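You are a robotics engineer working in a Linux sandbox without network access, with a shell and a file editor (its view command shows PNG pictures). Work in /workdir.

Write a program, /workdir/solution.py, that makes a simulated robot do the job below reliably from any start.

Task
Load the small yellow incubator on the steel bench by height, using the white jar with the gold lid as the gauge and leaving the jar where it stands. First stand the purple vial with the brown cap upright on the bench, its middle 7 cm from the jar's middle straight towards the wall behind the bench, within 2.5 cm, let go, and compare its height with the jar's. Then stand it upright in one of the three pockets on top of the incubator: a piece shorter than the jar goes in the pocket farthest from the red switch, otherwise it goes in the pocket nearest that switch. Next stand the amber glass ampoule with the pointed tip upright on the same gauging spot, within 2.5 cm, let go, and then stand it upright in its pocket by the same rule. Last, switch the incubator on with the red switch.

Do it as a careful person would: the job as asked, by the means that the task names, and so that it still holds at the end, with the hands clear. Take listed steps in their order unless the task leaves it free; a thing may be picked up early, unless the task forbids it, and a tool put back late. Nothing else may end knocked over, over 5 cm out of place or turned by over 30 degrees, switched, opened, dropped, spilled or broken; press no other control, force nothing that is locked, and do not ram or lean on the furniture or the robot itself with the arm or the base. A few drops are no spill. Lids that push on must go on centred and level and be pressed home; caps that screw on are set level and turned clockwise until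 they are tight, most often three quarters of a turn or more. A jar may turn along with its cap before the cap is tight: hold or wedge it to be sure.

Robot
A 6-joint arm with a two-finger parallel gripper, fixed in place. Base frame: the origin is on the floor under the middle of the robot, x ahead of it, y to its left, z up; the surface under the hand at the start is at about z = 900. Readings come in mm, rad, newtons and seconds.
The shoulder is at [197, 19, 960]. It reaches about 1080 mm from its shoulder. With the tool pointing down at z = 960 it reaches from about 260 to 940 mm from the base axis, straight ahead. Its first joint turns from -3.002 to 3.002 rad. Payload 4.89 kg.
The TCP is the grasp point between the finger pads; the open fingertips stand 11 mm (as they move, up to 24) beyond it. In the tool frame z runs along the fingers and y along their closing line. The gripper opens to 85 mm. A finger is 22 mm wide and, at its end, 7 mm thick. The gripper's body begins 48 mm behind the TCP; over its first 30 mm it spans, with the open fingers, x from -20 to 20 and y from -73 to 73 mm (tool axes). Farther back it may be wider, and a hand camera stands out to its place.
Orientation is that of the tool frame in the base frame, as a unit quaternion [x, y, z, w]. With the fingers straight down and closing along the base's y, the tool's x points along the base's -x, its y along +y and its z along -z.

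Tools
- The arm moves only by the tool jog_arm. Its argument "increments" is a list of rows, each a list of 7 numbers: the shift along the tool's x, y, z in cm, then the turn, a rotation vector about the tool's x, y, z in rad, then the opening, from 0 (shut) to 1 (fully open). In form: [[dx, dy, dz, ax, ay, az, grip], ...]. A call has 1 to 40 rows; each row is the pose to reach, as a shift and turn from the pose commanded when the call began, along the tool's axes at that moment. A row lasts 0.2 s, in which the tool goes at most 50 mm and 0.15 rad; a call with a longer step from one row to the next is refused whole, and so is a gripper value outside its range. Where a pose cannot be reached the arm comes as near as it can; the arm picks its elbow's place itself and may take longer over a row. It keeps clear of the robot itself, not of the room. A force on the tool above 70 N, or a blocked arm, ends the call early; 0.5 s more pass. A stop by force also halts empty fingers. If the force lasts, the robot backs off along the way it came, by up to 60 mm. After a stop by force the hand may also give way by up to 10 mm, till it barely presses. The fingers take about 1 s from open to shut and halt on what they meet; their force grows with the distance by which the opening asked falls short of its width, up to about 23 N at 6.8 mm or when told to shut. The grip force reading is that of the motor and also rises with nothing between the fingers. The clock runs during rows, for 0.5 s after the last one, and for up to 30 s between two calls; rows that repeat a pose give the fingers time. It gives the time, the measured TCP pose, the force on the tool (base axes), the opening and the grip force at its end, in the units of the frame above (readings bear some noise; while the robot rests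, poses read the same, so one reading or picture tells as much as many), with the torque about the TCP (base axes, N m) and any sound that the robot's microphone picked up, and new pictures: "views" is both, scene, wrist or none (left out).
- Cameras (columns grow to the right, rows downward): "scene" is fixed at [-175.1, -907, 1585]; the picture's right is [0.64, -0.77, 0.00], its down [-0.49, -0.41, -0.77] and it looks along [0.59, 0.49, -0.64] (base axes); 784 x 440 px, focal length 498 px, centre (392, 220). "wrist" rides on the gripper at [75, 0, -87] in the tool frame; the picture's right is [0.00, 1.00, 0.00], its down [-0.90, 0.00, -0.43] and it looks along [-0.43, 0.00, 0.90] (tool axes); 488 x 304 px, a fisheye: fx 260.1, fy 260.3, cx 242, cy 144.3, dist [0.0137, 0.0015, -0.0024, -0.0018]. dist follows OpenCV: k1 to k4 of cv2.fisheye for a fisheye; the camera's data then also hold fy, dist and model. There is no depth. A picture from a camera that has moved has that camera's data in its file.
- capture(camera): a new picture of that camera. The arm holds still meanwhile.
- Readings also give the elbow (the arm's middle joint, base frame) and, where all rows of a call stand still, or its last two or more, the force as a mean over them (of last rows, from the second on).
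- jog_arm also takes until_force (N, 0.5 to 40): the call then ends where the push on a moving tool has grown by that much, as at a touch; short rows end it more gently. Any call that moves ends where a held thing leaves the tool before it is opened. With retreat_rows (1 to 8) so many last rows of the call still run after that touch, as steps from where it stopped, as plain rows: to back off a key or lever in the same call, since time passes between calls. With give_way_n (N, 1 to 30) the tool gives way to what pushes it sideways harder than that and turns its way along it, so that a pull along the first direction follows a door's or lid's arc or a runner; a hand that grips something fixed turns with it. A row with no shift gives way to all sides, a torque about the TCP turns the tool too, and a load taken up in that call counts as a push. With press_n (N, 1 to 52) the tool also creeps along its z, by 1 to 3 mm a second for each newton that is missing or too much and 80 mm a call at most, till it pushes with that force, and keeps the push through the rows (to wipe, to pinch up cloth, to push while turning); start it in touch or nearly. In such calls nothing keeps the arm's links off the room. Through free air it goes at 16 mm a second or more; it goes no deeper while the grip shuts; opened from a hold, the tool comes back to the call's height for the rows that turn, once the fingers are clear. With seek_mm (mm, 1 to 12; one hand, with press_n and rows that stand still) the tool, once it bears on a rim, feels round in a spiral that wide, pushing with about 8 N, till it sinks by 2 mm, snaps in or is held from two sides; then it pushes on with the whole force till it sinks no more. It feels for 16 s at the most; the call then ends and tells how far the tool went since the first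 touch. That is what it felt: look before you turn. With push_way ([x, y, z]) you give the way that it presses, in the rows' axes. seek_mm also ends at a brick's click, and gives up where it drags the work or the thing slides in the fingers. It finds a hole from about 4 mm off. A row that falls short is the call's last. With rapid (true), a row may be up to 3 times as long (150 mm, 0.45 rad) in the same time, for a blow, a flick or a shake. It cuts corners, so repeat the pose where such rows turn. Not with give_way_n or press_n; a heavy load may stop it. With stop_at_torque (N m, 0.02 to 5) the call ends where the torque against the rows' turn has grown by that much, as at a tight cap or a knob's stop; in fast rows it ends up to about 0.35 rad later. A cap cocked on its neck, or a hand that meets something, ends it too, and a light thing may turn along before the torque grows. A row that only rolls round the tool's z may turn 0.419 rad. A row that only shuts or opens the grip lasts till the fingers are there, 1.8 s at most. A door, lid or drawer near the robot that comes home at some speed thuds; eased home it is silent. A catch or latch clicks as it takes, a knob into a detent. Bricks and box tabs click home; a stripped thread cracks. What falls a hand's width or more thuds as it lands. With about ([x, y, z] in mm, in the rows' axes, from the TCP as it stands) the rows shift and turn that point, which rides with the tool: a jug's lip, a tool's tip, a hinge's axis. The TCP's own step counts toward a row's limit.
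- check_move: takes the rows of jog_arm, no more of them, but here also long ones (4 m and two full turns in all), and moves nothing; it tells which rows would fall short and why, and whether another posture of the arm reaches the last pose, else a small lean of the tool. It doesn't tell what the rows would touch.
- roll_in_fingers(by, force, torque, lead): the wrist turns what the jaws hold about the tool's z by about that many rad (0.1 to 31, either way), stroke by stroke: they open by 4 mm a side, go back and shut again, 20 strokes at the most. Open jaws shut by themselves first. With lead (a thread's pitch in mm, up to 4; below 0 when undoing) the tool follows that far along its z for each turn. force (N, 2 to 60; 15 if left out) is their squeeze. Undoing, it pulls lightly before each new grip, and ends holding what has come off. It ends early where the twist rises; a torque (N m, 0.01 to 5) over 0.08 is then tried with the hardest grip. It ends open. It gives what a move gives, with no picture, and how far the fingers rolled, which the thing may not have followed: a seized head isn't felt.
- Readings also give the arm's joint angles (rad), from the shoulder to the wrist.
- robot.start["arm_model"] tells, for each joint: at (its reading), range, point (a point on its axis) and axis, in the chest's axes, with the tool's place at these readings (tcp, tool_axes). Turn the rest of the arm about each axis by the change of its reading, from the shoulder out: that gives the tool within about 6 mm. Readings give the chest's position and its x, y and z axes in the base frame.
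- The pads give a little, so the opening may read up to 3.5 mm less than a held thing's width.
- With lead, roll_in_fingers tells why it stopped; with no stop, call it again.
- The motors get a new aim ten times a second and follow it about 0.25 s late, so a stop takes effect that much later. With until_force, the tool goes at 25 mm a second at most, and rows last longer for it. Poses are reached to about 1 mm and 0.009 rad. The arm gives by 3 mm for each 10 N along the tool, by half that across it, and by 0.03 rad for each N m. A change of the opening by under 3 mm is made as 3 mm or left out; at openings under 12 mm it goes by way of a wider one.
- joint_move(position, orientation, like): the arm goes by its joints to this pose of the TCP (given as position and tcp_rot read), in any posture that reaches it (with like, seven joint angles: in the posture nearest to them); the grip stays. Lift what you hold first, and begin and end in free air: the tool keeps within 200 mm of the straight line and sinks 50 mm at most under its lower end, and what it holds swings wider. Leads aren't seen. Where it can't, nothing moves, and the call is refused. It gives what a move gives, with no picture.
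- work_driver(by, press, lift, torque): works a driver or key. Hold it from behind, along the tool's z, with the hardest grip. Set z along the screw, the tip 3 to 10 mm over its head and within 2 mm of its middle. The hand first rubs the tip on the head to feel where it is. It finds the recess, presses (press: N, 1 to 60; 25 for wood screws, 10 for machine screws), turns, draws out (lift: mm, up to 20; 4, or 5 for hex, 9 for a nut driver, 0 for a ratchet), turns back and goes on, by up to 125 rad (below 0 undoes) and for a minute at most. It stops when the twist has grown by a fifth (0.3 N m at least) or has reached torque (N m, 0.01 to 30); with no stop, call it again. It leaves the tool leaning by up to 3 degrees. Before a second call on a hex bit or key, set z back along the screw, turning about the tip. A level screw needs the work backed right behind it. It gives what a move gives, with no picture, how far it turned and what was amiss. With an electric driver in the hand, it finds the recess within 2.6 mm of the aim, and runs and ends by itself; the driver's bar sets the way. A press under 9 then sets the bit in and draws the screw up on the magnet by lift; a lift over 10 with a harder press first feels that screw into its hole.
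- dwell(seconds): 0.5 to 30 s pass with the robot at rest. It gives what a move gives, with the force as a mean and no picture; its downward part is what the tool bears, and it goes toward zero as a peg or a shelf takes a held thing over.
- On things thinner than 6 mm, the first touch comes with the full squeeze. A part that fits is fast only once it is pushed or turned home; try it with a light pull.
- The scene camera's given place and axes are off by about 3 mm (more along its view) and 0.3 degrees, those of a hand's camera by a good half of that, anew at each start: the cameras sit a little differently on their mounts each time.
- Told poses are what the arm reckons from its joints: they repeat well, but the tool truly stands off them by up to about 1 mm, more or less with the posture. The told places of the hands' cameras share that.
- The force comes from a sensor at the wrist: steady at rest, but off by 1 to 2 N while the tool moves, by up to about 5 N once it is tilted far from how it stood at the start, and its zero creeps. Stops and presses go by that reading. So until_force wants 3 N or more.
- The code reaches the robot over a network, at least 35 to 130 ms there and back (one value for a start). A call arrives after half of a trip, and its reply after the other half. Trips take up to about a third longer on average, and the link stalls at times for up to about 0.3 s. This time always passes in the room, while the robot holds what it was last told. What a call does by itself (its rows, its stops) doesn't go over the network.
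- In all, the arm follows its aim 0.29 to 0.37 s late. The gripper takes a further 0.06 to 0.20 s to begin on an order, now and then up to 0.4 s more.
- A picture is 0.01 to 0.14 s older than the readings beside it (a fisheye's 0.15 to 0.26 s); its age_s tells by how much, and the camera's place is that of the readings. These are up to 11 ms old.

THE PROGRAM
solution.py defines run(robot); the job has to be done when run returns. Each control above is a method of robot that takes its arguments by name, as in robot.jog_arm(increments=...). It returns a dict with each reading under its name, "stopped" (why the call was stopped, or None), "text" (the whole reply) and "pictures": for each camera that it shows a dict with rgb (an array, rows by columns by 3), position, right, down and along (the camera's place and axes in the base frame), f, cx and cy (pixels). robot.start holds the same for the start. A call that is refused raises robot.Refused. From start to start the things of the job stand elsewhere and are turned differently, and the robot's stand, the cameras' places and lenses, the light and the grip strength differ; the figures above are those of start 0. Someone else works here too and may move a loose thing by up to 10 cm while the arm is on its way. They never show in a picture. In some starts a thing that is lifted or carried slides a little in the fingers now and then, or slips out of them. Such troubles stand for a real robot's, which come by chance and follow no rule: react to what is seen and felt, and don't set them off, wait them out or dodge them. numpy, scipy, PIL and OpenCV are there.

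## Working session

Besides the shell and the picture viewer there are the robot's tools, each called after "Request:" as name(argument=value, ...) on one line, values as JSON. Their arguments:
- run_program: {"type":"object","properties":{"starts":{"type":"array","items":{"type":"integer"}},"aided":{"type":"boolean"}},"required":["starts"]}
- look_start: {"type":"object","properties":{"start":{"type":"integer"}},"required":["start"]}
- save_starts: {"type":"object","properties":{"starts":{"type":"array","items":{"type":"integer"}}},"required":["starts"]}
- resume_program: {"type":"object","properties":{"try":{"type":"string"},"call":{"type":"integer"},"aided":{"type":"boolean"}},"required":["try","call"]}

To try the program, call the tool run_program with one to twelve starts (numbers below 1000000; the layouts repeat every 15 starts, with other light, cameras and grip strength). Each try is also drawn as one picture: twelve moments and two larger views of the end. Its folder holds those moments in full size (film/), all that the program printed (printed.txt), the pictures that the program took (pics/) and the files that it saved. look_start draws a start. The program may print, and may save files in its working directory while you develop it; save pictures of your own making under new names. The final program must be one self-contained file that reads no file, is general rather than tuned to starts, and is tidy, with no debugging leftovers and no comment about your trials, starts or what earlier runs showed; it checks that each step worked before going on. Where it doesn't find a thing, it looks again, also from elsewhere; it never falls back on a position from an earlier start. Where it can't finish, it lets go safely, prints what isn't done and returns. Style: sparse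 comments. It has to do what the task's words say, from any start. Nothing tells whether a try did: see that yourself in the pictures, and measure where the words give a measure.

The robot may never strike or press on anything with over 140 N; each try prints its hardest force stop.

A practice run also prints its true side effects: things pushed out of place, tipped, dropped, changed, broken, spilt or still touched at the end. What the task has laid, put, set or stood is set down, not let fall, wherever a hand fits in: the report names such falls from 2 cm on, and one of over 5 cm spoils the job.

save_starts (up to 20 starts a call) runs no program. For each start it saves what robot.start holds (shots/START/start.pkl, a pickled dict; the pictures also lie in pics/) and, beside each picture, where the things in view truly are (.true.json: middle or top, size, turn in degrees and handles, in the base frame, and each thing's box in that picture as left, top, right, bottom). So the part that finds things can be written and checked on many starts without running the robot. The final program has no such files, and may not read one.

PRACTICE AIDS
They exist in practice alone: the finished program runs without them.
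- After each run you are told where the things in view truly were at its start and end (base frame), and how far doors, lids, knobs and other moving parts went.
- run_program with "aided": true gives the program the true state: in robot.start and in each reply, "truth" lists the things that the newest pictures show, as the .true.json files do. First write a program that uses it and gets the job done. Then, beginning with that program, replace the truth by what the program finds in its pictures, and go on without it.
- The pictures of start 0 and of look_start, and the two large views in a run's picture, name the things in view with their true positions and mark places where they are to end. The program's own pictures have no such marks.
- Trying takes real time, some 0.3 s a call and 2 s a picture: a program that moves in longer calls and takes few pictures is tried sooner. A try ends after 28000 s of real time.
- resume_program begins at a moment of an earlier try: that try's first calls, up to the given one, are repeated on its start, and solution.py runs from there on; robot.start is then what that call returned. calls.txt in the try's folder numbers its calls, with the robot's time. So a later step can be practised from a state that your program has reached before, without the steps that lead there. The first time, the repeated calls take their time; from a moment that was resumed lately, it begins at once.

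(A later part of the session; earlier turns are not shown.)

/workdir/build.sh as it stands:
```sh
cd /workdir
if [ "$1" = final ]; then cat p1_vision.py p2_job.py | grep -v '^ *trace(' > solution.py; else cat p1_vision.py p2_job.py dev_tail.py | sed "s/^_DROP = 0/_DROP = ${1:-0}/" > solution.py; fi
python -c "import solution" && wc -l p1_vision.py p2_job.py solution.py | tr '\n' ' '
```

```bash
cd /workdir && sed -n 1,360p p2_job.py
```

```text
def wall_direction(view, incubator):
    """The bench's front edge is the longest straight line before the incubator; the wall lies across it."""
    grey = np.log(cv2.GaussianBlur(view.rgb.astype(np.float32).mean(axis=2), (0, 0), 1.0) + 8)
    ahead, aside = np.mgrid[-560:-150:2.0, -450:450:6.0]

    def edge(direction):
        points = incubator.foot + ahead[..., None] * direction + aside[..., None] * np.cross(direction, UP)
        shown = view.sample(np.ones_like(grey), points) > 0.999
        steps = np.diff(view.sample(grey, points), axis=0) * (shown[1:] & shown[:-1])
        profile = np.abs(np.clip(steps, -0.15, 0.15).mean(axis=1))
        return profile.max(), direction, ahead[profile.argmax(), 0]

    strength, direction, front = max((edge(turned(incubator.back, a)) for a in range(-40, 41)), key=lambda e: e[0])
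    return (direction, front) if strength > 0.03 else None


# ---------------------------------------------------------------- moving

class Trouble(Exception):
    """A step didn't work out."""


def hand_axes(facing, lean):
    """Fingers that point down, and by `lean` degrees along `facing`, and that close across it."""
    sin, cos = np.sin(np.radians(lean)), np.cos(np.radians(lean))
    x, z = -facing * cos - UP * sin, facing * sin - UP * cos
    return np.column_stack([x, np.cross(z, x), z])


def tips_at(point, axes, short=0.0):
    """The pose that has the fingertips at a point, or so far short of it."""
    return point - axes[:, 2] * (FINGERTIP + short), axes


@dataclass
class Grasp:
    """A way to take a piece: the fingertips' place from its middle, the hand's axes, and the jaws' widths."""
    offset: np.ndarray
    axes: np.ndarray
    gap: float = 42.0
    width: float = 16.0
    drawback: float = 0.0

    def pose(self, piece, short=0.0):
        return tips_at(piece.middle + self.offset, self.axes, short)

    def room(self, piece, others):
        """How near the open hand comes to these points."""
        x, y, z = ((others - piece.middle - self.offset) @ self.axes).T
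        half_x = np.interp(-z, [30, 38, 85, 100, 160, 180], [11, 21, 21, 42, 42, 60])
        half_y = np.minimum(self.gap / 2 + np.interp(-z, [0, 38, 46, 70], [8, 15, 31, 60]), 75)
        return np.maximum(np.maximum(abs(x) - half_x, abs(y) - half_y), z).min()

    def sight(self, piece, others):
        """How near these points come to the camera's line of sight on the way in."""
        ray = self.pose(piece, 55)[0] + self.axes @ CAMERA - piece.foot
        return np.linalg.norm(np.cross(others - piece.foot, unit(ray)), axis=1).min()


class Arm:
    def __init__(self, robot):
        self.robot, self.reading, self.opening = robot, robot.start, 85.0

    @property
    def position(self):
        return np.array(self.reading["position"], float)

    @property
    def axes(self):
        return Rotation.from_quat(self.reading["tcp_rot"]).as_matrix()

    @property
    def gap(self):
        return self.reading["finger_gap"]

    def way_to(self, position, axes):
        """The shift and the turn to a pose, as the robot takes them."""
        return np.r_[(position - self.position) @ self.axes / 10, Rotation.from_matrix(self.axes.T @ axes).as_rotvec()]

    def can_pass(self, *poses):
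        rows = [[*self.way_to(*pose).tolist(), self.opening / 85] for pose in poses]
        return not self.robot.check_move(increments=rows).get("would fall short")

    def first_passable(self, ways):
        """The index of the first list of poses that the arm can pass; a finger direction is tried only once."""
        failed = []
        for index, poses in enumerate(ways):
            pointing = poses[-1][1][:, 2]
            if all(pointing @ other < 0.997 for other in failed):
                if self.can_pass(*poses):
                    return index
                failed.append(pointing)
        return None

    def towards(self, position, axes, step=40.0, **options):
        """Move straight to a pose in equal rows; tells why the move was stopped, if it was."""
        way = self.way_to(position, axes)
        count = min(int(max(np.linalg.norm(way[:3]) * 10 / step, np.linalg.norm(way[3:]) / 0.13)) + 1, 38)
        rows = [[*(way * min(k, count) / count).tolist(), self.opening / 85] for k in range(1, count + 3)]
        self.reading = self.robot.jog_arm(increments=rows, **options)
        return self.reading["stopped"]

    def move(self, position, axes, **options):
        stopped = self.towards(position, axes, **options)
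        if stopped or np.linalg.norm(position - self.position) > 5:
            raise Trouble(stopped or "a pose is out of reach")

    def shift(self, by, **options):
        return self.towards(self.position + by, self.axes, **options)

    def grip(self, opening):
        self.opening = opening
        self.shift(np.zeros(3))

    def rise(self, height):
        """Bring the fingertips up to at least this height over the bench."""
        missing = BENCH + height - (self.position + self.axes[:, 2] * FINGERTIP)[2]
        if missing > 3:
            self.shift(UP * missing, step=25)

    def fly(self, position, axes):
        """Go to a viewpoint or as near as the arm gets, with a detour if the camera's mast is in the way."""
        self.rise(150)
        here = self.position
        low = np.r_[here[:2], min(here[2], position[2])]
        side = np.sign(np.cross(here, position)[2])
        for via in (turned(start, side * angle) for angle in (0, 6, 12, 18, 24) for start in (here, low)):
            if self.can_pass((via, self.axes), (position, axes)):
                if np.linalg.norm(via - here) > 1:
                    self.towards(via, self.axes)
                break
        self.towards(position, axes)


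# ---------------------------------------------------------------- the job

class Job:
    def __init__(self, robot):
        self.robot, self.arm = robot, Arm(robot)
        self.camera_offset = np.zeros(3)
        self.wall = self.along = self.front = None
        self.places, self.pockets = {}, {}
        self.held = None

    # ---- finding the incubator, the jar and the wall

    def look(self):
        hiding = [Fingers(self.arm.position, self.arm.axes, self.arm.gap)] + ([self.in_hand()] if self.held else [])
        picture = self.robot.capture(camera="wrist")["pictures"]["wrist"]
        return View(picture, hiding, self.arm.axes @ self.camera_offset)

    def first_views(self):
        """The scene camera's view, then the hand camera's all round from where it is."""
        yield View(self.robot.capture(camera="scene")["pictures"]["scene"])
        place, facing = self.arm.position, unit(level(self.arm.position))
        for angle in (0, 50, 100, 50, 0, -50):
            self.arm.towards(place, hand_axes(turned(facing, angle), 10))
            yield self.look()

    def lookouts(self):
        """Views of the bench from over its free parts."""
        incubator = self.places[INCUBATOR]
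        for x, y, turn, lean in LOOKOUTS:
            self.arm.fly(*tips_at(incubator.at([x, y, 200]), hand_axes(turned(incubator.back, turn), lean)))
            yield self.look()

    def search(self, kind, views):
        """Find the jar or the incubator in the first of these views that shows it."""
        for view in views:
            for thing, match in recognise(view, kind, self.places.get(INCUBATOR))[:1]:
                trace("search", kind, round(match, 2))
                if match > SURE[kind]:
                    self.places[kind] = thing
                    return
        raise Trouble(f"the {kind} isn't to be seen")

    def stays(self, view, kind):
        """Note where the jar or the incubator is now, and tell whether that is where it was."""
        old = self.places[kind]
        new, match = fit([Window(view, old)], old, freedoms_at_rest(old))
        trace("stays", kind, np.round(new.foot, 1), round(match, 2))
        if match < SURE[kind]:
            self.search(kind, chain([view], self.lookouts()))
            return False
        self.places[kind] = new
        return apart(new.foot, old.foot) < 15

    def survey(self):
        self.search(INCUBATOR, self.first_views())
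        for view in self.lookouts():
            edge = wall_direction(view, self.places[INCUBATOR])
            if edge:
                self.wall, self.along = edge[0], np.cross(edge[0], UP)
                self.front = self.places[INCUBATOR].foot @ self.wall + edge[1]
                self.search(JAR, chain([view], self.lookouts()))
                return
        raise Trouble("the bench's edge isn't to be seen")

    def travel(self, position, axes, **options):
        """Go far along the bench by way of its front half, since tall things stand at the back."""
        lane = self.front + 150
        if abs((position - self.arm.position) @ self.along) > 220:
            for point in (self.arm.position, position):
                if point @ self.wall > lane + 40:
                    self.arm.move(point - self.wall * (point @ self.wall - lane), axes, **options)
        self.arm.move(position, axes, **options)

    def look_at_incubator(self, angle=0):
        self.arm.opening = 85
        self.arm.rise(125)
        for _ in range(4):
            incubator = self.places[INCUBATOR]
            self.travel(*tips_at(incubator.at([0, -35, 135]), hand_axes(turned(incubator.back, angle), 10)))
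            view = self.look()
            if self.stays(view, INCUBATOR):
                return view
        raise Trouble("the incubator doesn't stay in its place")

    def calibrate(self):
        """Work out how far the hand camera sits off its told place, from three views of the incubator."""
        rows, seen = [], []
        for angle in (-45, 45, 0):
            view, incubator = self.look_at_incubator(angle), self.places[INCUBATOR]
            floating, _ = fit([Window(view, incubator)], incubator, freedoms_at_rest(incubator) + [slide(UP, 20)])
            rows.append(np.c_[np.eye(3)[:, :2], -self.arm.axes])
            seen.append(floating.foot - BENCH * UP)
        answer, misfit = np.linalg.lstsq(np.vstack(rows), np.hstack(seen), rcond=None)[:2]
        trace("calibrate", np.round(answer[2:], 1), np.round(misfit, 1))
        if misfit.sum() > 12:
            raise Trouble("the views of the incubator disagree")
        self.camera_offset += answer[2:]
        self.places[INCUBATOR] = Incubator(np.r_[answer[:2], BENCH], incubator.back)

    # ---- finding a piece

    def pieces_in(self, view):
        found = recognise(view, VIAL, self.places[INCUBATOR])
        trace("pieces", [(p.kind, np.round(p.middle).tolist(), round(p.axis[2]), round(m, 2)) for p, m in found if m > 0.3])
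        return [(piece, match) for piece, match in found if match > 0.5 and self.within_reach(piece)]

    def within_reach(self, piece):
        incubator = self.places[INCUBATOR]
        return (self.front - 20 < piece.middle @ self.wall < incubator.foot @ self.wall + 100
                and apart(piece.middle, incubator.middle) < 650)

    def look_at(self, lead, close):
        """A view from close to a lead, or from over the bench's front half in case it is false."""
        place = on_bench(lead.middle)
        self.arm.opening = 42
        self.arm.rise(120)
        if close:
            standing = Round(lead.kind, place, UP)
            grasps = self.ranked(standing, self.standing_grasps(standing, FOR_BENCH))
            poses = [tips_at(place, grasp.axes, 145 if lead.middle[2] > BENCH + 40 else 125) for grasp in grasps]
        else:
            back = max(place @ self.wall - self.front - 130, 20)
            lean = np.clip(np.degrees(np.arctan2(back + 90, 280)) - 23, 5, 30)
            poses = [tips_at(place - back * self.wall + height * UP, hand_axes(self.wall, lean - less))
                     for height, less in ((180, 0), (160, 6), (140, 12))]
        index = self.arm.first_passable([pose] for pose in poses)
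        if index is not None:
            self.travel(*poses[index])
        return self.look()

    def note_other(self, piece, sightings):
        """Keep track of the other piece, which may be in this one's way."""
        kind = OTHER[piece.kind]
        if kind in self.places and apart(self.places[kind].middle, piece.middle) < 12:
            del self.places[kind]
        for seen, match in sightings:
            if seen.kind == kind and match > SURE[kind] and apart(seen.middle, piece.middle) > 14:
                self.places[kind] = seen
                return

    def find_piece(self, kind):
        """Look closely at one likely patch after the other till the piece is among them."""
        leads = [(self.places[kind], 1.0)] if kind in self.places else []
        lookouts, ruled_out, sightings = self.lookouts(), [], []
        for _ in range(30):
            leads = [lead for lead in leads if all(apart(lead[0].middle, place) > 12 for place in ruled_out)]
            if not leads:
                view = next(lookouts, None)
                if view is None:
                    break
                leads = self.pieces_in(view)
                sightings = leads + sightings
                continue
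            leads.sort(key=lambda lead: lead[1] + 0.15 * (lead[0].kind == kind))
            lead, match = leads.pop()
            seen = self.pieces_in(self.look_at(lead, match > SURE[kind]))
            leads, sightings = leads + seen, seen + sightings
            near = [piece for piece, _ in seen if apart(piece.middle, lead.middle) < 25]
            there = min(near, key=lambda piece: piece.kind != kind, default=None)
            if there and match <= SURE[kind]:
                leads.append((there, 1.0))
            elif there and there.kind == kind:
                self.places[kind] = there
                self.note_other(there, sightings)
                return there
            else:
                ruled_out += [lead.middle] + [piece.middle for piece in near]
        raise Trouble(f"the {kind} isn't to be seen")

    def confirm(self, piece, tolerance):
        """A piece's place in a new picture; it must be about where it was."""
        seen, match = fit([Window(self.look(), piece)], piece, freedoms_at_rest(piece))
        trace("confirm", np.round(seen.middle, 1), round(match, 2))
        if match < 0.45 or apart(seen.middle, piece.middle) > tolerance:
            raise Trouble(f"the {piece.kind} isn't where it was")
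        self.places[piece.kind] = seen
        return seen

    # ---- taking a piece

    def obstacles(self, piece):
        """Points on the known things round a piece."""
        return np.vstack([cloud(thing) for kind, thing in self.places.items()
                          if kind != piece.kind and apart(thing.middle, piece.middle) > 12 or kind == INCUBATOR])

    def standing_grasps(self, piece, purpose):
        height = GRIP_AT[piece.kind][FOR_POCKET if piece.bottom > BENCH + 30 else purpose]
        best = 15 if purpose == FOR_BENCH else 8
        return [Grasp(UP * (height - piece.height / 2), hand_axes(turned(self.wall, angle), lean), gap,
                      drawback=0.1 * abs(angle + 1) + 0.5 * abs(lean - best) + 0.3 * (42 - gap))
                for angle in range(-90, 91, 5) for lean in (best, best - 7, -8) for gap in (42, 30)]

    def lying_grasps(self, piece):
        """Across the piece or, where a neighbour is too near for that, by its two ends."""
        grasps, heading = [], unit(level(piece.axis))
        for facing, by_ends in ((heading, False), (-heading, False),
                                (np.cross(heading, UP), True), (np.cross(UP, heading), True)):
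            for lean, higher, play, aside in product((0, 15, 28, -15, -28), (0, 2.5), (26, 13, 8), (0, -6, -12, 6)):
                axes = hand_axes(facing, lean)
                offset = UP * (11 * abs(axes[2, 0]) - 5.5 + higher)
                drawback = (24 * max(-facing @ self.wall - 0.2, 0) ** 0.5 + 0.1 * abs(lean) + higher
                            + 30 / play + 0.3 * abs(aside))
                if not by_ends:
                    offset += piece.axis * (GRIP_AT[piece.kind][LYING] + aside - piece.height / 2)
                    grasps.append(Grasp(offset, axes, 16 + play, 16, drawback))
                elif aside > -10:
                    offset += facing * aside + axes[:, 2] * (FINGERTIP - fingertip(piece.height))
                    grasps.append(Grasp(offset, axes, piece.height + play, piece.height, drawback + 8))
        return grasps

    def aslant_grasp(self, piece):
        axes = hand_axes(piece.axis, -55)
        along = GRIP_AT[piece.kind][ASLANT] - piece.height / 2
        return Grasp(piece.axis * along - 6.2 * UP + 11 * axes[:, 0], axes)

    def ranked(self, piece, grasps, least_room=-np.inf):
        others = self.obstacles(piece)
        others = np.vstack([others[np.linalg.norm(level(others - piece.middle), axis=1) < 180], np.zeros(3)])
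        rated = [(grasp.room(piece, others), grasp.sight(piece, others), grasp) for grasp in grasps]
        rated.sort(key=lambda r: r[2].drawback - 2 * min(r[0], 8) - 0.7 * min(r[1], 7))
        trace("ranked", [(round(r[0], 1), round(r[1], 1), round(r[2].drawback, 1), r[2].gap) for r in rated[:2]])
        return [grasp for room, _, grasp in rated if room > least_room]

    def take(self, piece, grasps):
```

```bash
cd /workdir && sed -n 361,720p p2_job.py; cat dev_tail.py; cat tr.sh
```

```text
        """Close the fingers on a piece, in the best of these ways that is clear and within reach."""
        grasps = self.ranked(piece, grasps, 0.0)
        index = self.arm.first_passable([grasp.pose(piece, short) for short in (100, 55, 0)] for grasp in grasps)
        if index is None:
            raise Trouble(f"the hand can't get at the {piece.kind}")
        grasp = grasps[index]
        self.arm.opening = grasp.gap
        if np.linalg.norm(self.arm.way_to(*grasp.pose(piece))[3:]) > 0.3:
            self.arm.move(*grasp.pose(piece, 100))
        self.arm.move(*grasp.pose(piece, 55))
        piece = self.confirm(piece, 8)
        self.arm.move(*grasp.pose(piece), step=5, until_force=6)
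        piece = self.confirm(piece, 5)
        self.arm.grip(max(grasp.width - 20, 0))
        if abs(self.arm.gap - grasp.width) > 5:
            raise Trouble(f"the fingers missed the {piece.kind}")
        self.held = Round(piece.kind, (piece.foot - self.arm.position) @ self.arm.axes, piece.axis @ self.arm.axes)
        self.check_hold()

    def pick(self, piece, purpose):
        if not piece.upright:
            piece = self.stand_up(piece)
        self.take(piece, self.standing_grasps(piece, purpose))

    # ---- carrying and setting down

    def in_hand(self):
        return Round(self.held.kind, self.arm.position + self.arm.axes @ self.held.foot, self.arm.axes @ self.held.axis)

    def check_hold(self):
        """See how the piece sits in the fingers now."""
        view, piece, axes = self.look(), self.in_hand(), self.arm.axes
        if self.arm.gap < self.arm.opening + 3:
            raise Trouble(f"the {piece.kind} has left the fingers")
        window, freedoms = Window(view, piece, 25, hiding=[]), [slide(axes[:, 1], 3), slide(piece.axis, 6)]
        seen, match = max((fit([window], piece.moved(-slid * piece.axis), freedoms) for slid in (0, 12)),
                          key=lambda f: f[1])
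        trace("hold", np.round((seen.foot - piece.foot) @ axes, 1), round(match, 2))
        if match > 0.55:
            self.held = Round(piece.kind, (seen.foot - self.arm.position) @ axes, seen.axis @ axes)
        return view

    def holding_pose(self, place, axes, height=0.0):
        """The pose that has the held piece over a place, with its lowest point so far above it."""
        piece = Round(self.held.kind, axes @ self.held.foot, axes @ self.held.axis)
        return place - level(piece.middle) + UP * (height - piece.bottom), axes

    def upright_axes(self, facing):
        return hand_axes(facing, np.degrees(np.arctan2(-self.held.axis[0], -self.held.axis[2])))

    def notice(self, view):
        """Take note of things that aren't where they were."""
        for kind in (JAR, INCUBATOR):
            for thing, match in recognise(view, kind, self.places[INCUBATOR])[:1]:
                if match > SURE[kind] and 15 < apart(thing.foot, self.places[kind].foot) < 130:
                    trace("noticed", kind, np.round(thing.foot))
                    self.places[kind] = thing
        self.note_other(self.in_hand(), self.pieces_in(view))

    def next_leg(self, start, end):
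        """Where to go next, keeping off other things and the bench's edge, and the room on that leg."""
        tree = KDTree(np.unique(level(self.obstacles(self.in_hand())), axis=0))

        def room(a, b):
            return tree.query(level(np.linspace(a, b, 50)))[0]

        def cost(a, b):
            off_lane = abs(np.linspace(a, b, 50) @ self.wall - self.front - 160)
            return apart(a, b) * np.mean(1 + 40 * ramp(room(a, b), 60, 15) ** 2 + 3 * ramp(off_lane, 60, 160))

        reach = int(apart(start, end) / 2) + 90
        vias = [(start + end) / 2 + self.along * aside + self.wall * ahead
                for aside in range(-reach, reach + 1, 30) for ahead in range(-150, 151, 30)]
        via = min(vias, key=lambda via: cost(start, via) + cost(via, end))
        if cost(start, end) < cost(start, via) + cost(via, end) + 25:
            via = end
        leg = start + (via - start) * min(1.0, 160 / max(apart(via, start), 1))
        return leg, room(start, leg).min()

    def carry(self, place, axes):
        """Carry the held piece over a place on the bench: low where there is room, so that it can't fall far."""
        for _ in range(12):
            piece = self.in_hand()
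            here = on_bench(piece.middle)
            if apart(here, place) < 5:
                return
            leg, room = self.next_leg(here, place)
            height = LOW if OTHER[piece.kind] in self.places and room > (50 if piece.lying else 28) else HIGH
            trace("leg", np.round(leg), round(room), height)
            if abs(BENCH + height - piece.bottom) > 8:
                self.arm.move(*self.holding_pose(here, self.arm.axes, height), step=15)
                self.check_hold()
            self.arm.move(*self.holding_pose(leg, axes, height), step=20)
            self.notice(self.check_hold())
        raise Trouble(f"there is no way for the {self.held.kind}")

    def touch_down(self, place, axes):
        """Lower the held piece till it meets something, and tell whether that is at this place."""
        if not self.arm.towards(*self.holding_pose(place, axes, -6), step=2, until_force=3):
            raise Trouble(f"the {self.held.kind} met nothing to rest on")
        if self.in_hand().bottom > place[2] + 4 or self.arm.gap < self.arm.opening + 3:
            self.check_hold()
        trace("touch", np.round(self.in_hand().foot - place, 1))
        return self.in_hand().bottom < place[2] + 7

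    def let_go(self):
        self.places[self.held.kind], self.held = self.in_hand(), None
        self.arm.grip(min(self.arm.gap + 17, 85))
        self.arm.move(self.arm.position - self.arm.axes[:, 2] * 60, self.arm.axes, step=15)

    def set_down(self, place, axes):
        self.arm.move(*self.holding_pose(place, axes, 16), step=15)
        self.check_hold()
        if not self.touch_down(place, axes):
            raise Trouble(f"the {self.held.kind} was held up on its way down")
        self.let_go()

    def free_place(self, piece):
        """A place on the bench before the incubator, with room round it and for a slanted hand."""
        incubator = self.places[INCUBATOR]
        edge = incubator.foot + self.wall * (self.front - incubator.foot @ self.wall)
        others = self.obstacles(piece)

        def worth(place):
            laid = Round(piece.kind, place + 8 * UP - self.along * piece.height / 2, self.along)
            room = min(np.linalg.norm(level(others - place), axis=1).min(), 75)
            return room + 3 * min(self.aslant_grasp(laid).room(laid, others), 20) - 0.1 * apart(place, home)

        home = edge - 60 * self.along + 150 * self.wall
        return max((home + self.along * aside + self.wall * ahead
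                    for aside in range(-80, 81, 20) for ahead in range(-75, 51, 25)), key=worth)

    def put_aside(self):
        """Set the held piece down in a free place: upright if it is so, or else lying along the bench."""
        piece, axes = self.in_hand(), self.arm.axes
        place = self.free_place(piece)
        self.carry(place, axes)
        if piece.upright:
            self.set_down(place, axes)
            return
        now = angle_between(self.wall, np.cross(axes[:, 1], UP))
        wanted = (now + angle_between(piece.axis, self.along) + 180) % 360 - 180
        halfway = about_up(-now) @ axes
        if not piece.lying:
            axes = hand_axes(self.along, -55)
        else:
            axes = about_up(wanted if abs(wanted) < 105 else 0) @ halfway
        self.arm.move(*self.holding_pose(place, halfway, 30))
        self.arm.move(*self.holding_pose(place, axes, 30))
        self.set_down(place, axes)
        laid = self.places[piece.kind]
        self.places[piece.kind] = Round(piece.kind, on_bench(laid.foot) + 8 * UP, unit(level(laid.axis)))

    def stand_up(self, piece):
        """Lay a fallen piece along the bench in a free place, take it there aslant, and turn it upright."""
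        kind = piece.kind
        for _ in range(4):
            self.take(piece, self.lying_grasps(piece) if piece.lying else self.standing_grasps(piece, FOR_BENCH))
            self.put_aside()
            piece = self.confirm(self.places[kind], 15)
            self.arm.rise(100)
            if piece.axis @ self.along > 0.95:
                break
        else:
            raise Trouble(f"the {kind} can't be laid straight")
        self.arm.move(self.arm.position, hand_axes(unit(self.wall + piece.axis), 0))
        self.take(piece, [self.aslant_grasp(piece)])
        self.arm.move(self.arm.position + UP * 45, self.arm.axes, step=15)
        self.set_down(on_bench(piece.middle), self.upright_axes(piece.axis))
        piece = self.find_piece(kind)
        if not piece.upright:
            raise Trouble(f"the {kind} fell over again")
        return piece

    # ---- the steps of the job

    @property
    def spot(self):
        return self.places[JAR].foot + self.wall * GAUGE_DISTANCE

    def gauge(self, kind):
        """Stand a piece behind the jar, and choose its pocket by their heights."""
        self.pick(self.find_piece(kind), FOR_BENCH)
        axes = self.upright_axes(turned(self.wall, -25))
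        for _ in range(4):
            self.carry(self.spot - 15 * self.wall - 80 * self.along, axes)
            if self.stays(self.check_hold(), JAR):
                break
        else:
            raise Trouble("the jar doesn't stay in its place")
        spot = self.spot
        self.carry(spot, axes)
        self.set_down(spot, axes)
        piece, jar = self.measure(kind)
        if apart(piece.foot, self.spot) > 15:
            raise Trouble(f"the {kind} is off the gauging spot")
        pocket = -1 if piece.height < jar.height - SAME_HEIGHT else 1
        print(f"The {kind} measures {piece.height:.1f} mm, the jar {jar.height:.1f} mm.")
        if pocket in self.pockets.values():
            raise Trouble(f"the pocket for the {kind} is taken")
        self.pockets[kind] = pocket

    def measure(self, kind):
        """The piece on the gauging spot and the jar, with their heights as seen from above and from the side."""
        self.arm.rise(85)
        views = [self.look()]
        self.arm.opening = 85
        self.arm.move(*tips_at(self.spot - 25 * self.wall - 40 * self.along + 85 * UP, hand_axes(self.along, 35)))
        views.append(self.look())
        measured = []
        for thing in (Round(kind, self.spot, UP), self.places[JAR]):
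            thing, match = fit([Window(view, thing) for view in views], thing, ON_LEVEL + [grow(15)])
            trace("gauge", thing.kind, round(thing.height, 1), round(match, 2))
            if match < 0.5:
                raise Trouble(f"the {thing.kind} isn't standing where it should")
            self.places[thing.kind] = Round(thing.kind, thing.foot, UP)
            measured.append(thing)
        return measured

    def load(self, kind):
        piece, pocket = self.find_piece(kind), self.pockets[kind]
        if not (piece.upright and np.linalg.norm(piece.foot - self.places[INCUBATOR].pocket(pocket)) < 10):
            self.pick(piece, FOR_POCKET)
            self.insert(pocket)
        if not self.seated(self.look_at_incubator(), kind):
            raise Trouble(f"the {kind} isn't standing in its pocket")

    def insert(self, pocket):
        for _ in range(4):
            incubator = self.places[INCUBATOR]
            axes = self.upright_axes(incubator.back)
            if not incubator.covers(self.in_hand().middle, 20):
                self.carry(incubator.at([pocket * POCKET_PITCH, -125, 0]), axes)
            self.arm.move(*self.holding_pose(on_bench(self.in_hand().middle), self.arm.axes, HIGH), step=15)
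            self.check_hold()
            self.arm.move(*self.holding_pose(on_bench(incubator.pocket(pocket)), axes, HIGH), step=20)
            if self.stays(self.check_hold(), INCUBATOR):
                break
        else:
            raise Trouble("the incubator doesn't stay in its place")
        incubator = self.places[INCUBATOR]
        for further in (0, 2.5, -2.5, 5, -5):
            floor = incubator.pocket(pocket) + incubator.back * further
            self.arm.move(*self.holding_pose(floor, axes, 28), step=5)
            trace("aim", np.round(floor, 1))
            if self.touch_down(floor, axes):
                self.let_go()
                return
            self.arm.shift(UP * 6)
        raise Trouble(f"the {self.held.kind} doesn't go into its pocket")

    def seated(self, view, kind):
        floor = self.places[INCUBATOR].pocket(self.pockets[kind])
        piece = Round(kind, floor, UP, sunk=True)
        piece, match = fit([Window(view, piece)], piece, ON_LEVEL)
        trace("seated", kind, np.round(piece.foot - floor, 1), round(match, 2))
        return match > 0.45 and apart(piece.foot, floor) < 8

    def check_pockets(self):
        view = self.look_at_incubator()
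        for kind in self.pockets:
            if not self.seated(view, kind):
                self.load(kind)

    def is_on(self):
        """Whether the display is lit."""
        view = self.look_at_incubator()
        up, x = np.mgrid[-1:13:0.5, -105:-50:0.5]
        points = ROCKER + x[..., None] * [1, 0, 0] + up[..., None] * PANEL_UP - 1.8 * PANEL_OUT
        display = view.sample(view.rgb.astype(np.float32), self.places[INCUBATOR].at(points))
        trace("display", np.mean(display[..., 1] > 1.2 * display[..., 0] + 40))
        return np.mean(display[..., 1] > 1.2 * display[..., 0] + 40) > 0.05

    def switch_on(self):
        """Press the rocker's top edge from above at a slant, so that the incubator doesn't slide away."""
        if self.is_on():
            return
        incubator = self.places[INCUBATOR]
        axes = hand_axes(incubator.back, 35)
        edge = incubator.at(ROCKER + [0, -1.1, 15.4]) + 4 * axes[:, 0]
        self.arm.grip(0)
        self.arm.move(*tips_at(edge, axes, 80))
        if not self.stays(self.look(), INCUBATOR) or apart(self.places[INCUBATOR].foot, incubator.foot) > 5:
            raise Trouble("the incubator was moved")
        self.arm.move(*tips_at(edge, axes, 5), step=10)
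        start, resting = self.arm.position, np.array(self.arm.reading["contact_force"])
        for _ in range(20):
            self.arm.shift(axes[:, 2] * 1.5)
            push = np.linalg.norm(self.arm.reading["contact_force"] - resting)
            if "click" in self.arm.reading["text"] or push > 45 or np.linalg.norm(self.arm.position - start) > 13:
                break
        self.arm.shift(-axes[:, 2] * 70, step=20)
        if not self.is_on():
            raise Trouble("the display is still dark")

    # ---- setbacks

    def recover(self):
        """Get back to an empty hand, clear of the bench."""
        if self.held and self.arm.gap > self.arm.opening + 3:
            self.put_aside()
        elif self.held:
            self.places[self.held.kind] = Round(self.held.kind, on_bench(self.in_hand().middle), UP)
            self.held = None
        else:
            self.arm.grip(max(self.arm.opening, min(self.arm.gap + 17, 85)))
        self.arm.rise(130)

    def attempt(self, step, *arguments):
        for count in range(10):
            try:
                if count:
                    self.recover()
                step(*arguments)
                return True
            except (Trouble, self.robot.Refused) as trouble:
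                print(f"Setback: {str(trouble).split(';')[0]}")
        return False

    def withdraw(self):
        """End with the hand empty and away from everything."""
        self.attempt(self.recover)
        if self.held:
            self.arm.shift(UP * (BENCH - 5 - self.in_hand().bottom), step=3, until_force=4)
            self.held = None
            self.arm.grip(min(self.arm.gap + 17, 85))
        self.arm.rise(150)
        if self.wall is not None:
            self.arm.shift(self.wall * min(self.front + 150 - self.arm.position @ self.wall, 0))


def run(robot):
    job = Job(robot)
    steps = [("finding the incubator, the jar and the wall", job.survey),
             ("checking the hand camera", job.calibrate)]
    for kind in (VIAL, AMPOULE):
        steps += [(f"gauging the {kind}", job.gauge, kind), (f"loading the {kind}", job.load, kind)]
    steps += [("checking the pockets", job.check_pockets), ("switching on", job.switch_on),
              ("checking the pockets again", job.check_pockets)]
    while steps and job.attempt(*steps[0][1:]):
        steps.pop(0)
    job.withdraw()
    print("Not done: " + "; ".join(step[0] for step in steps) if steps else "Both pieces are loaded and it is on.")


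# ==== development wrapper
_DROP = 0
import re as _re, pickle as _pk, sys as _sys, traceback as _tb
_LOG, _TXT = [], []
_NM = ('spore test vial', 'lifting ampoule', 'jar of firming cream', 'test incubator')


def trace(*a):
    _TXT.append('   ' + ' '.join(map(str, a)))


def _who():
    f, names = _sys._getframe(2), []
    while f:
        if 'self' in f.f_locals and type(f.f_locals['self']).__name__ == 'Job':
            names.append(f.f_code.co_name)
        f = f.f_back
    return '/'.join(n for n in names[::-1] if n not in ('do', 'attempt', 'look'))


class _Spy:
    def __init__(s, r):
        s.r, s.start, s.Refused, s.last, s.n = r, r.start, r.Refused, r.start, 0
        g = np.random.default_rng(int(r.start['pictures']['scene']['rgb'].sum()))
        kinds = [['^gauge/carry', 5], ['^load/insert/carry', 3], ['^load/insert$', 3], ['^load/insert$', 3], ['^gauge/set_down', 1]]
        s.plan = []
        for _ in range(_DROP):
            tag, n = kinds[g.integers(len(kinds))]
            s.plan.append([tag, int(g.integers(n * (1 + (g.random() < 0.4)))), g.uniform(0.3, 1)])

    def jog_arm(s, **k):
        s.n += 1
        who, rows = _who(), k['increments']
        if _DROP and s.plan and rows[-1][6] == 0 and s.last['finger_gap'] > 8 and len(rows) > 3 and 'until_force' not in k \
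                and _re.search(s.plan[0][0], who):
            s.plan[0][1] -= 1
            if s.plan[0][1] < 0:
                n = max(int(s.plan.pop(0)[2] * (len(rows) - 2)), 1)
                s.r.jog_arm(increments=rows[:n - 1] + [row[:6] + [0.45] for row in rows[n - 1:n + 2]])
                s.r.jog_arm(increments=[[0] * 6 + [0]] * 2) if 0 else None
                s.last = r = s.r.jog_arm(increments=[[0, 0, 0, 0, 0, 0, 0.45]] * 2)
                r = dict(r, finger_gap=0.0, stopped='injected drop in ' + who)
                _TXT.append(f"c{s.n} t{r['time']:.0f} {who} {r['position']} INJECTED")
                return r
        s.last = r = s.r.jog_arm(**k)
        heard = [l for l in r['text'].split('\n') if 'heard' in l]
        _TXT.append(f"c{s.n} t{r['time']:.0f} {_who()} {r['position']} F{r['contact_force']} gap {r['finger_gap']} {r['grasp_force']} {(r['stopped'] or '')[:150]} {heard or ''}")
        return r

    def capture(s, camera):
        s.n += 1
        r = s.r.capture(camera=camera)
        tr = r.get('truth') or []
        _LOG.append(dict(tag=_who(), pic=r['pictures'][camera], p=np.array(s.last['position']), call=s.n,
                         R=Rotation.from_quat(s.last['tcp_rot']).as_matrix(), truth=tr, gap=s.last['finger_gap']))
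        _TXT.append(f"c{s.n} pic{len(_LOG) - 1} {_who()} " + ' '.join(
            f"{t['name'][-7:]}{t['centre']}/{t.get('tilt')}" for t in tr if t['name'] in _NM))
        return r

    def check_move(s, **k):
        s.n += 1
        r = s.r.check_move(**k)
        if 'every row' not in r['text']:
            _TXT.append(f"c{s.n} check {_who()} {r.get('would fall short')} {r['text'][:150]}")
        return r

    def __getattr__(s, n):
        s.n += 1
        return getattr(s.r, n)


_run, _print = run, print


def print(*a):
    _TXT.append('>>> ' + ' '.join(map(str, a)))


def run(robot):
    try:
        _run(_Spy(robot))
    except Exception:
        _TXT.append('>>> ' + _tb.format_exc())
    _pk.dump(_LOG, open('log.pkl', 'wb'))
    open('trace.txt', 'w').write('\n'.join(_TXT) + '\n')
    _print('\n'.join(t[:200] for t in _TXT if t.startswith('>>>')))
# usage: tr.sh RUN PATTERN BEFORE AFTER [occurrence]
n=$(grep -n "$2" runs/$1/trace.txt | sed -n "${5:-1}p" | cut -d: -f1)
sed -n "$((n-$3>0?n-$3:1)),$((n+$4))p" runs/$1/trace.txt | sed 's/ g cream\[[^ ]* [^ ]* [^ ]*//; s/ cubator\[[^ ]* [^ ]* [^ ]*//; s/np.float64//g; s/np\.//g; s/\.0\([],]\)/\1/g; s/would fall short.*//; s/no clear posture.*//' | cut -c1-${W:-175}
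```

```bash
cd /workdir && ls runs | tail -20; grep -n ">>>\|INJECT" runs/016_start28/trace.txt | cut -c1-200; sh tr.sh 016_start28 "isn't where it was" 30 12
```

```text
013_start9
014_start12
014_start14
014_start20
014_start21
014_start24
015_start25
015_start26
015_start27
015_start28
015_start29
015_start30
015_start31
015_start32
016_start25
016_start26
016_start28
016_start32
016_start33
016_start34
80:>>> The vial measures 47.8 mm, the jar 55.4 mm.
116:c70 t96 load/insert [439.7, -689.0, 1024.3] INJECTED
117:>>> Setback: injected drop in load/insert
153:c92 t122 gauge/carry [183.2, -720.0, 959.8] INJECTED
154:>>> Setback: injected drop in gauge/carry
169:>>> Setback: the ampoule isn't where it was
285:>>> The ampoule measures 55.9 mm, the jar 55.3 mm.
370:>>> Both pieces are loaded and it is on.
c86 pic35 gauge/pick/take/check_hold st vial[441, -689, 969]/0 ampoule[294, -592, 928]/0
   hold [-0.  -0.4 -0.1] 0.66
   leg [ 201. -657.  900.] 63 22.0
c87 t115 gauge/carry [290.2, -588.9, 959.7] F[0.5, -0.1, 0] gap 16.0 42.1  
c88 pic36 gauge/carry/check_hold st vial[441, -689, 969]/0 ampoule[293, -592, 950]/0
   hold [ 0. -0.  0.] 0.65
c89 t117 gauge/carry [199.1, -651.5, 959.5] F[-0.3, -0.5, 0.2] gap 16.0 41.7  
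c90 pic37 gauge/carry/check_hold st vial[441, -689, 969]/0 ampoule[201, -655, 950]/0
   hold [-0.1  0.  -0.4] 0.61
   pieces []
c91 pic38 gauge/check_hold st vial[441, -689, 969]/0 ampoule[201, -655, 950]/0
   hold [-0.   0.1 -0.1] 0.57
   stays jar [ 104.9 -674.9  900. ] 0.96
   leg [ 185. -726.  900.] 55 22.0
c92 t122 gauge/carry [183.2, -720, 959.8] INJECTED
>>> Setback: injected drop in gauge/carry
c93 t124 recover [183, -719.9, 1052.9] F[-0.2, 0.2, 0.5] gap 0.0 29.9  
   ranked [((24.5), (17.5), 0.1, 42), ((22.2), (19.1), 0.4, 42)]
c95 t127 gauge/find_piece/look_at/travel [158.1, -697.9, 1043.1] F[0.6, -0.7, 0] gap 42.5 0.2  
c96 pic39 gauge/find_piece/look_at st vial[441, -689, 969]/0 ampoule[220, -641, 908]/90
   pieces [('ampoule', [221, -641, 908], 0, 0.77)]
   ranked [((15.3), (72.9), 0.1, 42), ((17.5), (76.7), 0.4, 42)]
c98 t130 gauge/find_piece/look_at/travel [194.2, -613.4, 1043] F[-0.6, -0.2, -0.1] gap 42.5 0.1  
c99 pic40 gauge/find_piece/look_at st vial[441, -689, 969]/0 ampoule[220, -641, 908]/90
   pieces [('ampoule', [220, -642, 908], 0, 0.83)]
   ranked [((31.0), (53.0), 1.2, 42), ((31.0), (58.7), 1.2, 42)]
c101 t135 gauge/pick/stand_up/take [213.5, -650.4, 1025.9] F[0, 0, 0.6] gap 42.5 0.1  
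c102 t136 gauge/pick/stand_up/take [213.6, -650.9, 981.3] F[0.1, -0.3, 0] gap 42.5 0.0  
c103 pic41 gauge/pick/stand_up/take/confirm st vial[441, -689, 969]/0 ampoule[258, -550, 908]/90
   confirm [ 220.6 -641.9  908. ] 0.0
>>> Setback: the ampoule isn't where it was
c104 t138 recover [213.6, -650.9, 981.3] F[0, 0, 0.1] gap 59.2 0.0  
c105 t140 recover [213.5, -651, 1053.2] F[-0.4, 0.2, 0.1] gap 59.2 0.1  
   ranked [((14.2), (71.9), 0.1, 42), ((16.5), (75.7), 0.4, 42)]
c107 t144 gauge/find_piece/look_at/travel [193.4, -614.5, 1043.4] F[-0.1, -0.3, 0.2] gap 42.5 0.1  
c108 pic42 gauge/find_piece/look_at st vial[441, -689, 969]/0 ampoule[258, -550, 908]/90
   pieces [('ampoule', [259, -551, 908], 0, 0.82)]
   ranked [((110.7), (130.7), 0.1, 42), ((119.1), (131.2), 0.4, 42)]
c110 t147 gauge/find_piece/look_at/travel [232.4, -523, 1043.2] F[-0.1, -0.5, 0.6] gap 42.5 0.1  
c111 pic43 gauge/find_piece/look_at st vial[441, -689, 969]/0 ampoule[258, -550, 908]/90
   pieces [('ampoule', [259, -551, 908], 0, 0.8), ('vial', [443, -692, 969], 1, 0.64)]
   ranked [((74.8), (132.7), 1.2, 42), ((76.8), (132.7), 2.3, 29)]
c113 t151 gauge/pick/stand_up/take [257.4, -561.3, 1026.2] F[0.9, 0.1, 0.5] gap 42.5 0.0  
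```

```bash
cd /workdir && sh build.sh 2
```

```text
   458 p1_vision.py    703 p2_job.py   1249 solution.py   2410 total 
```

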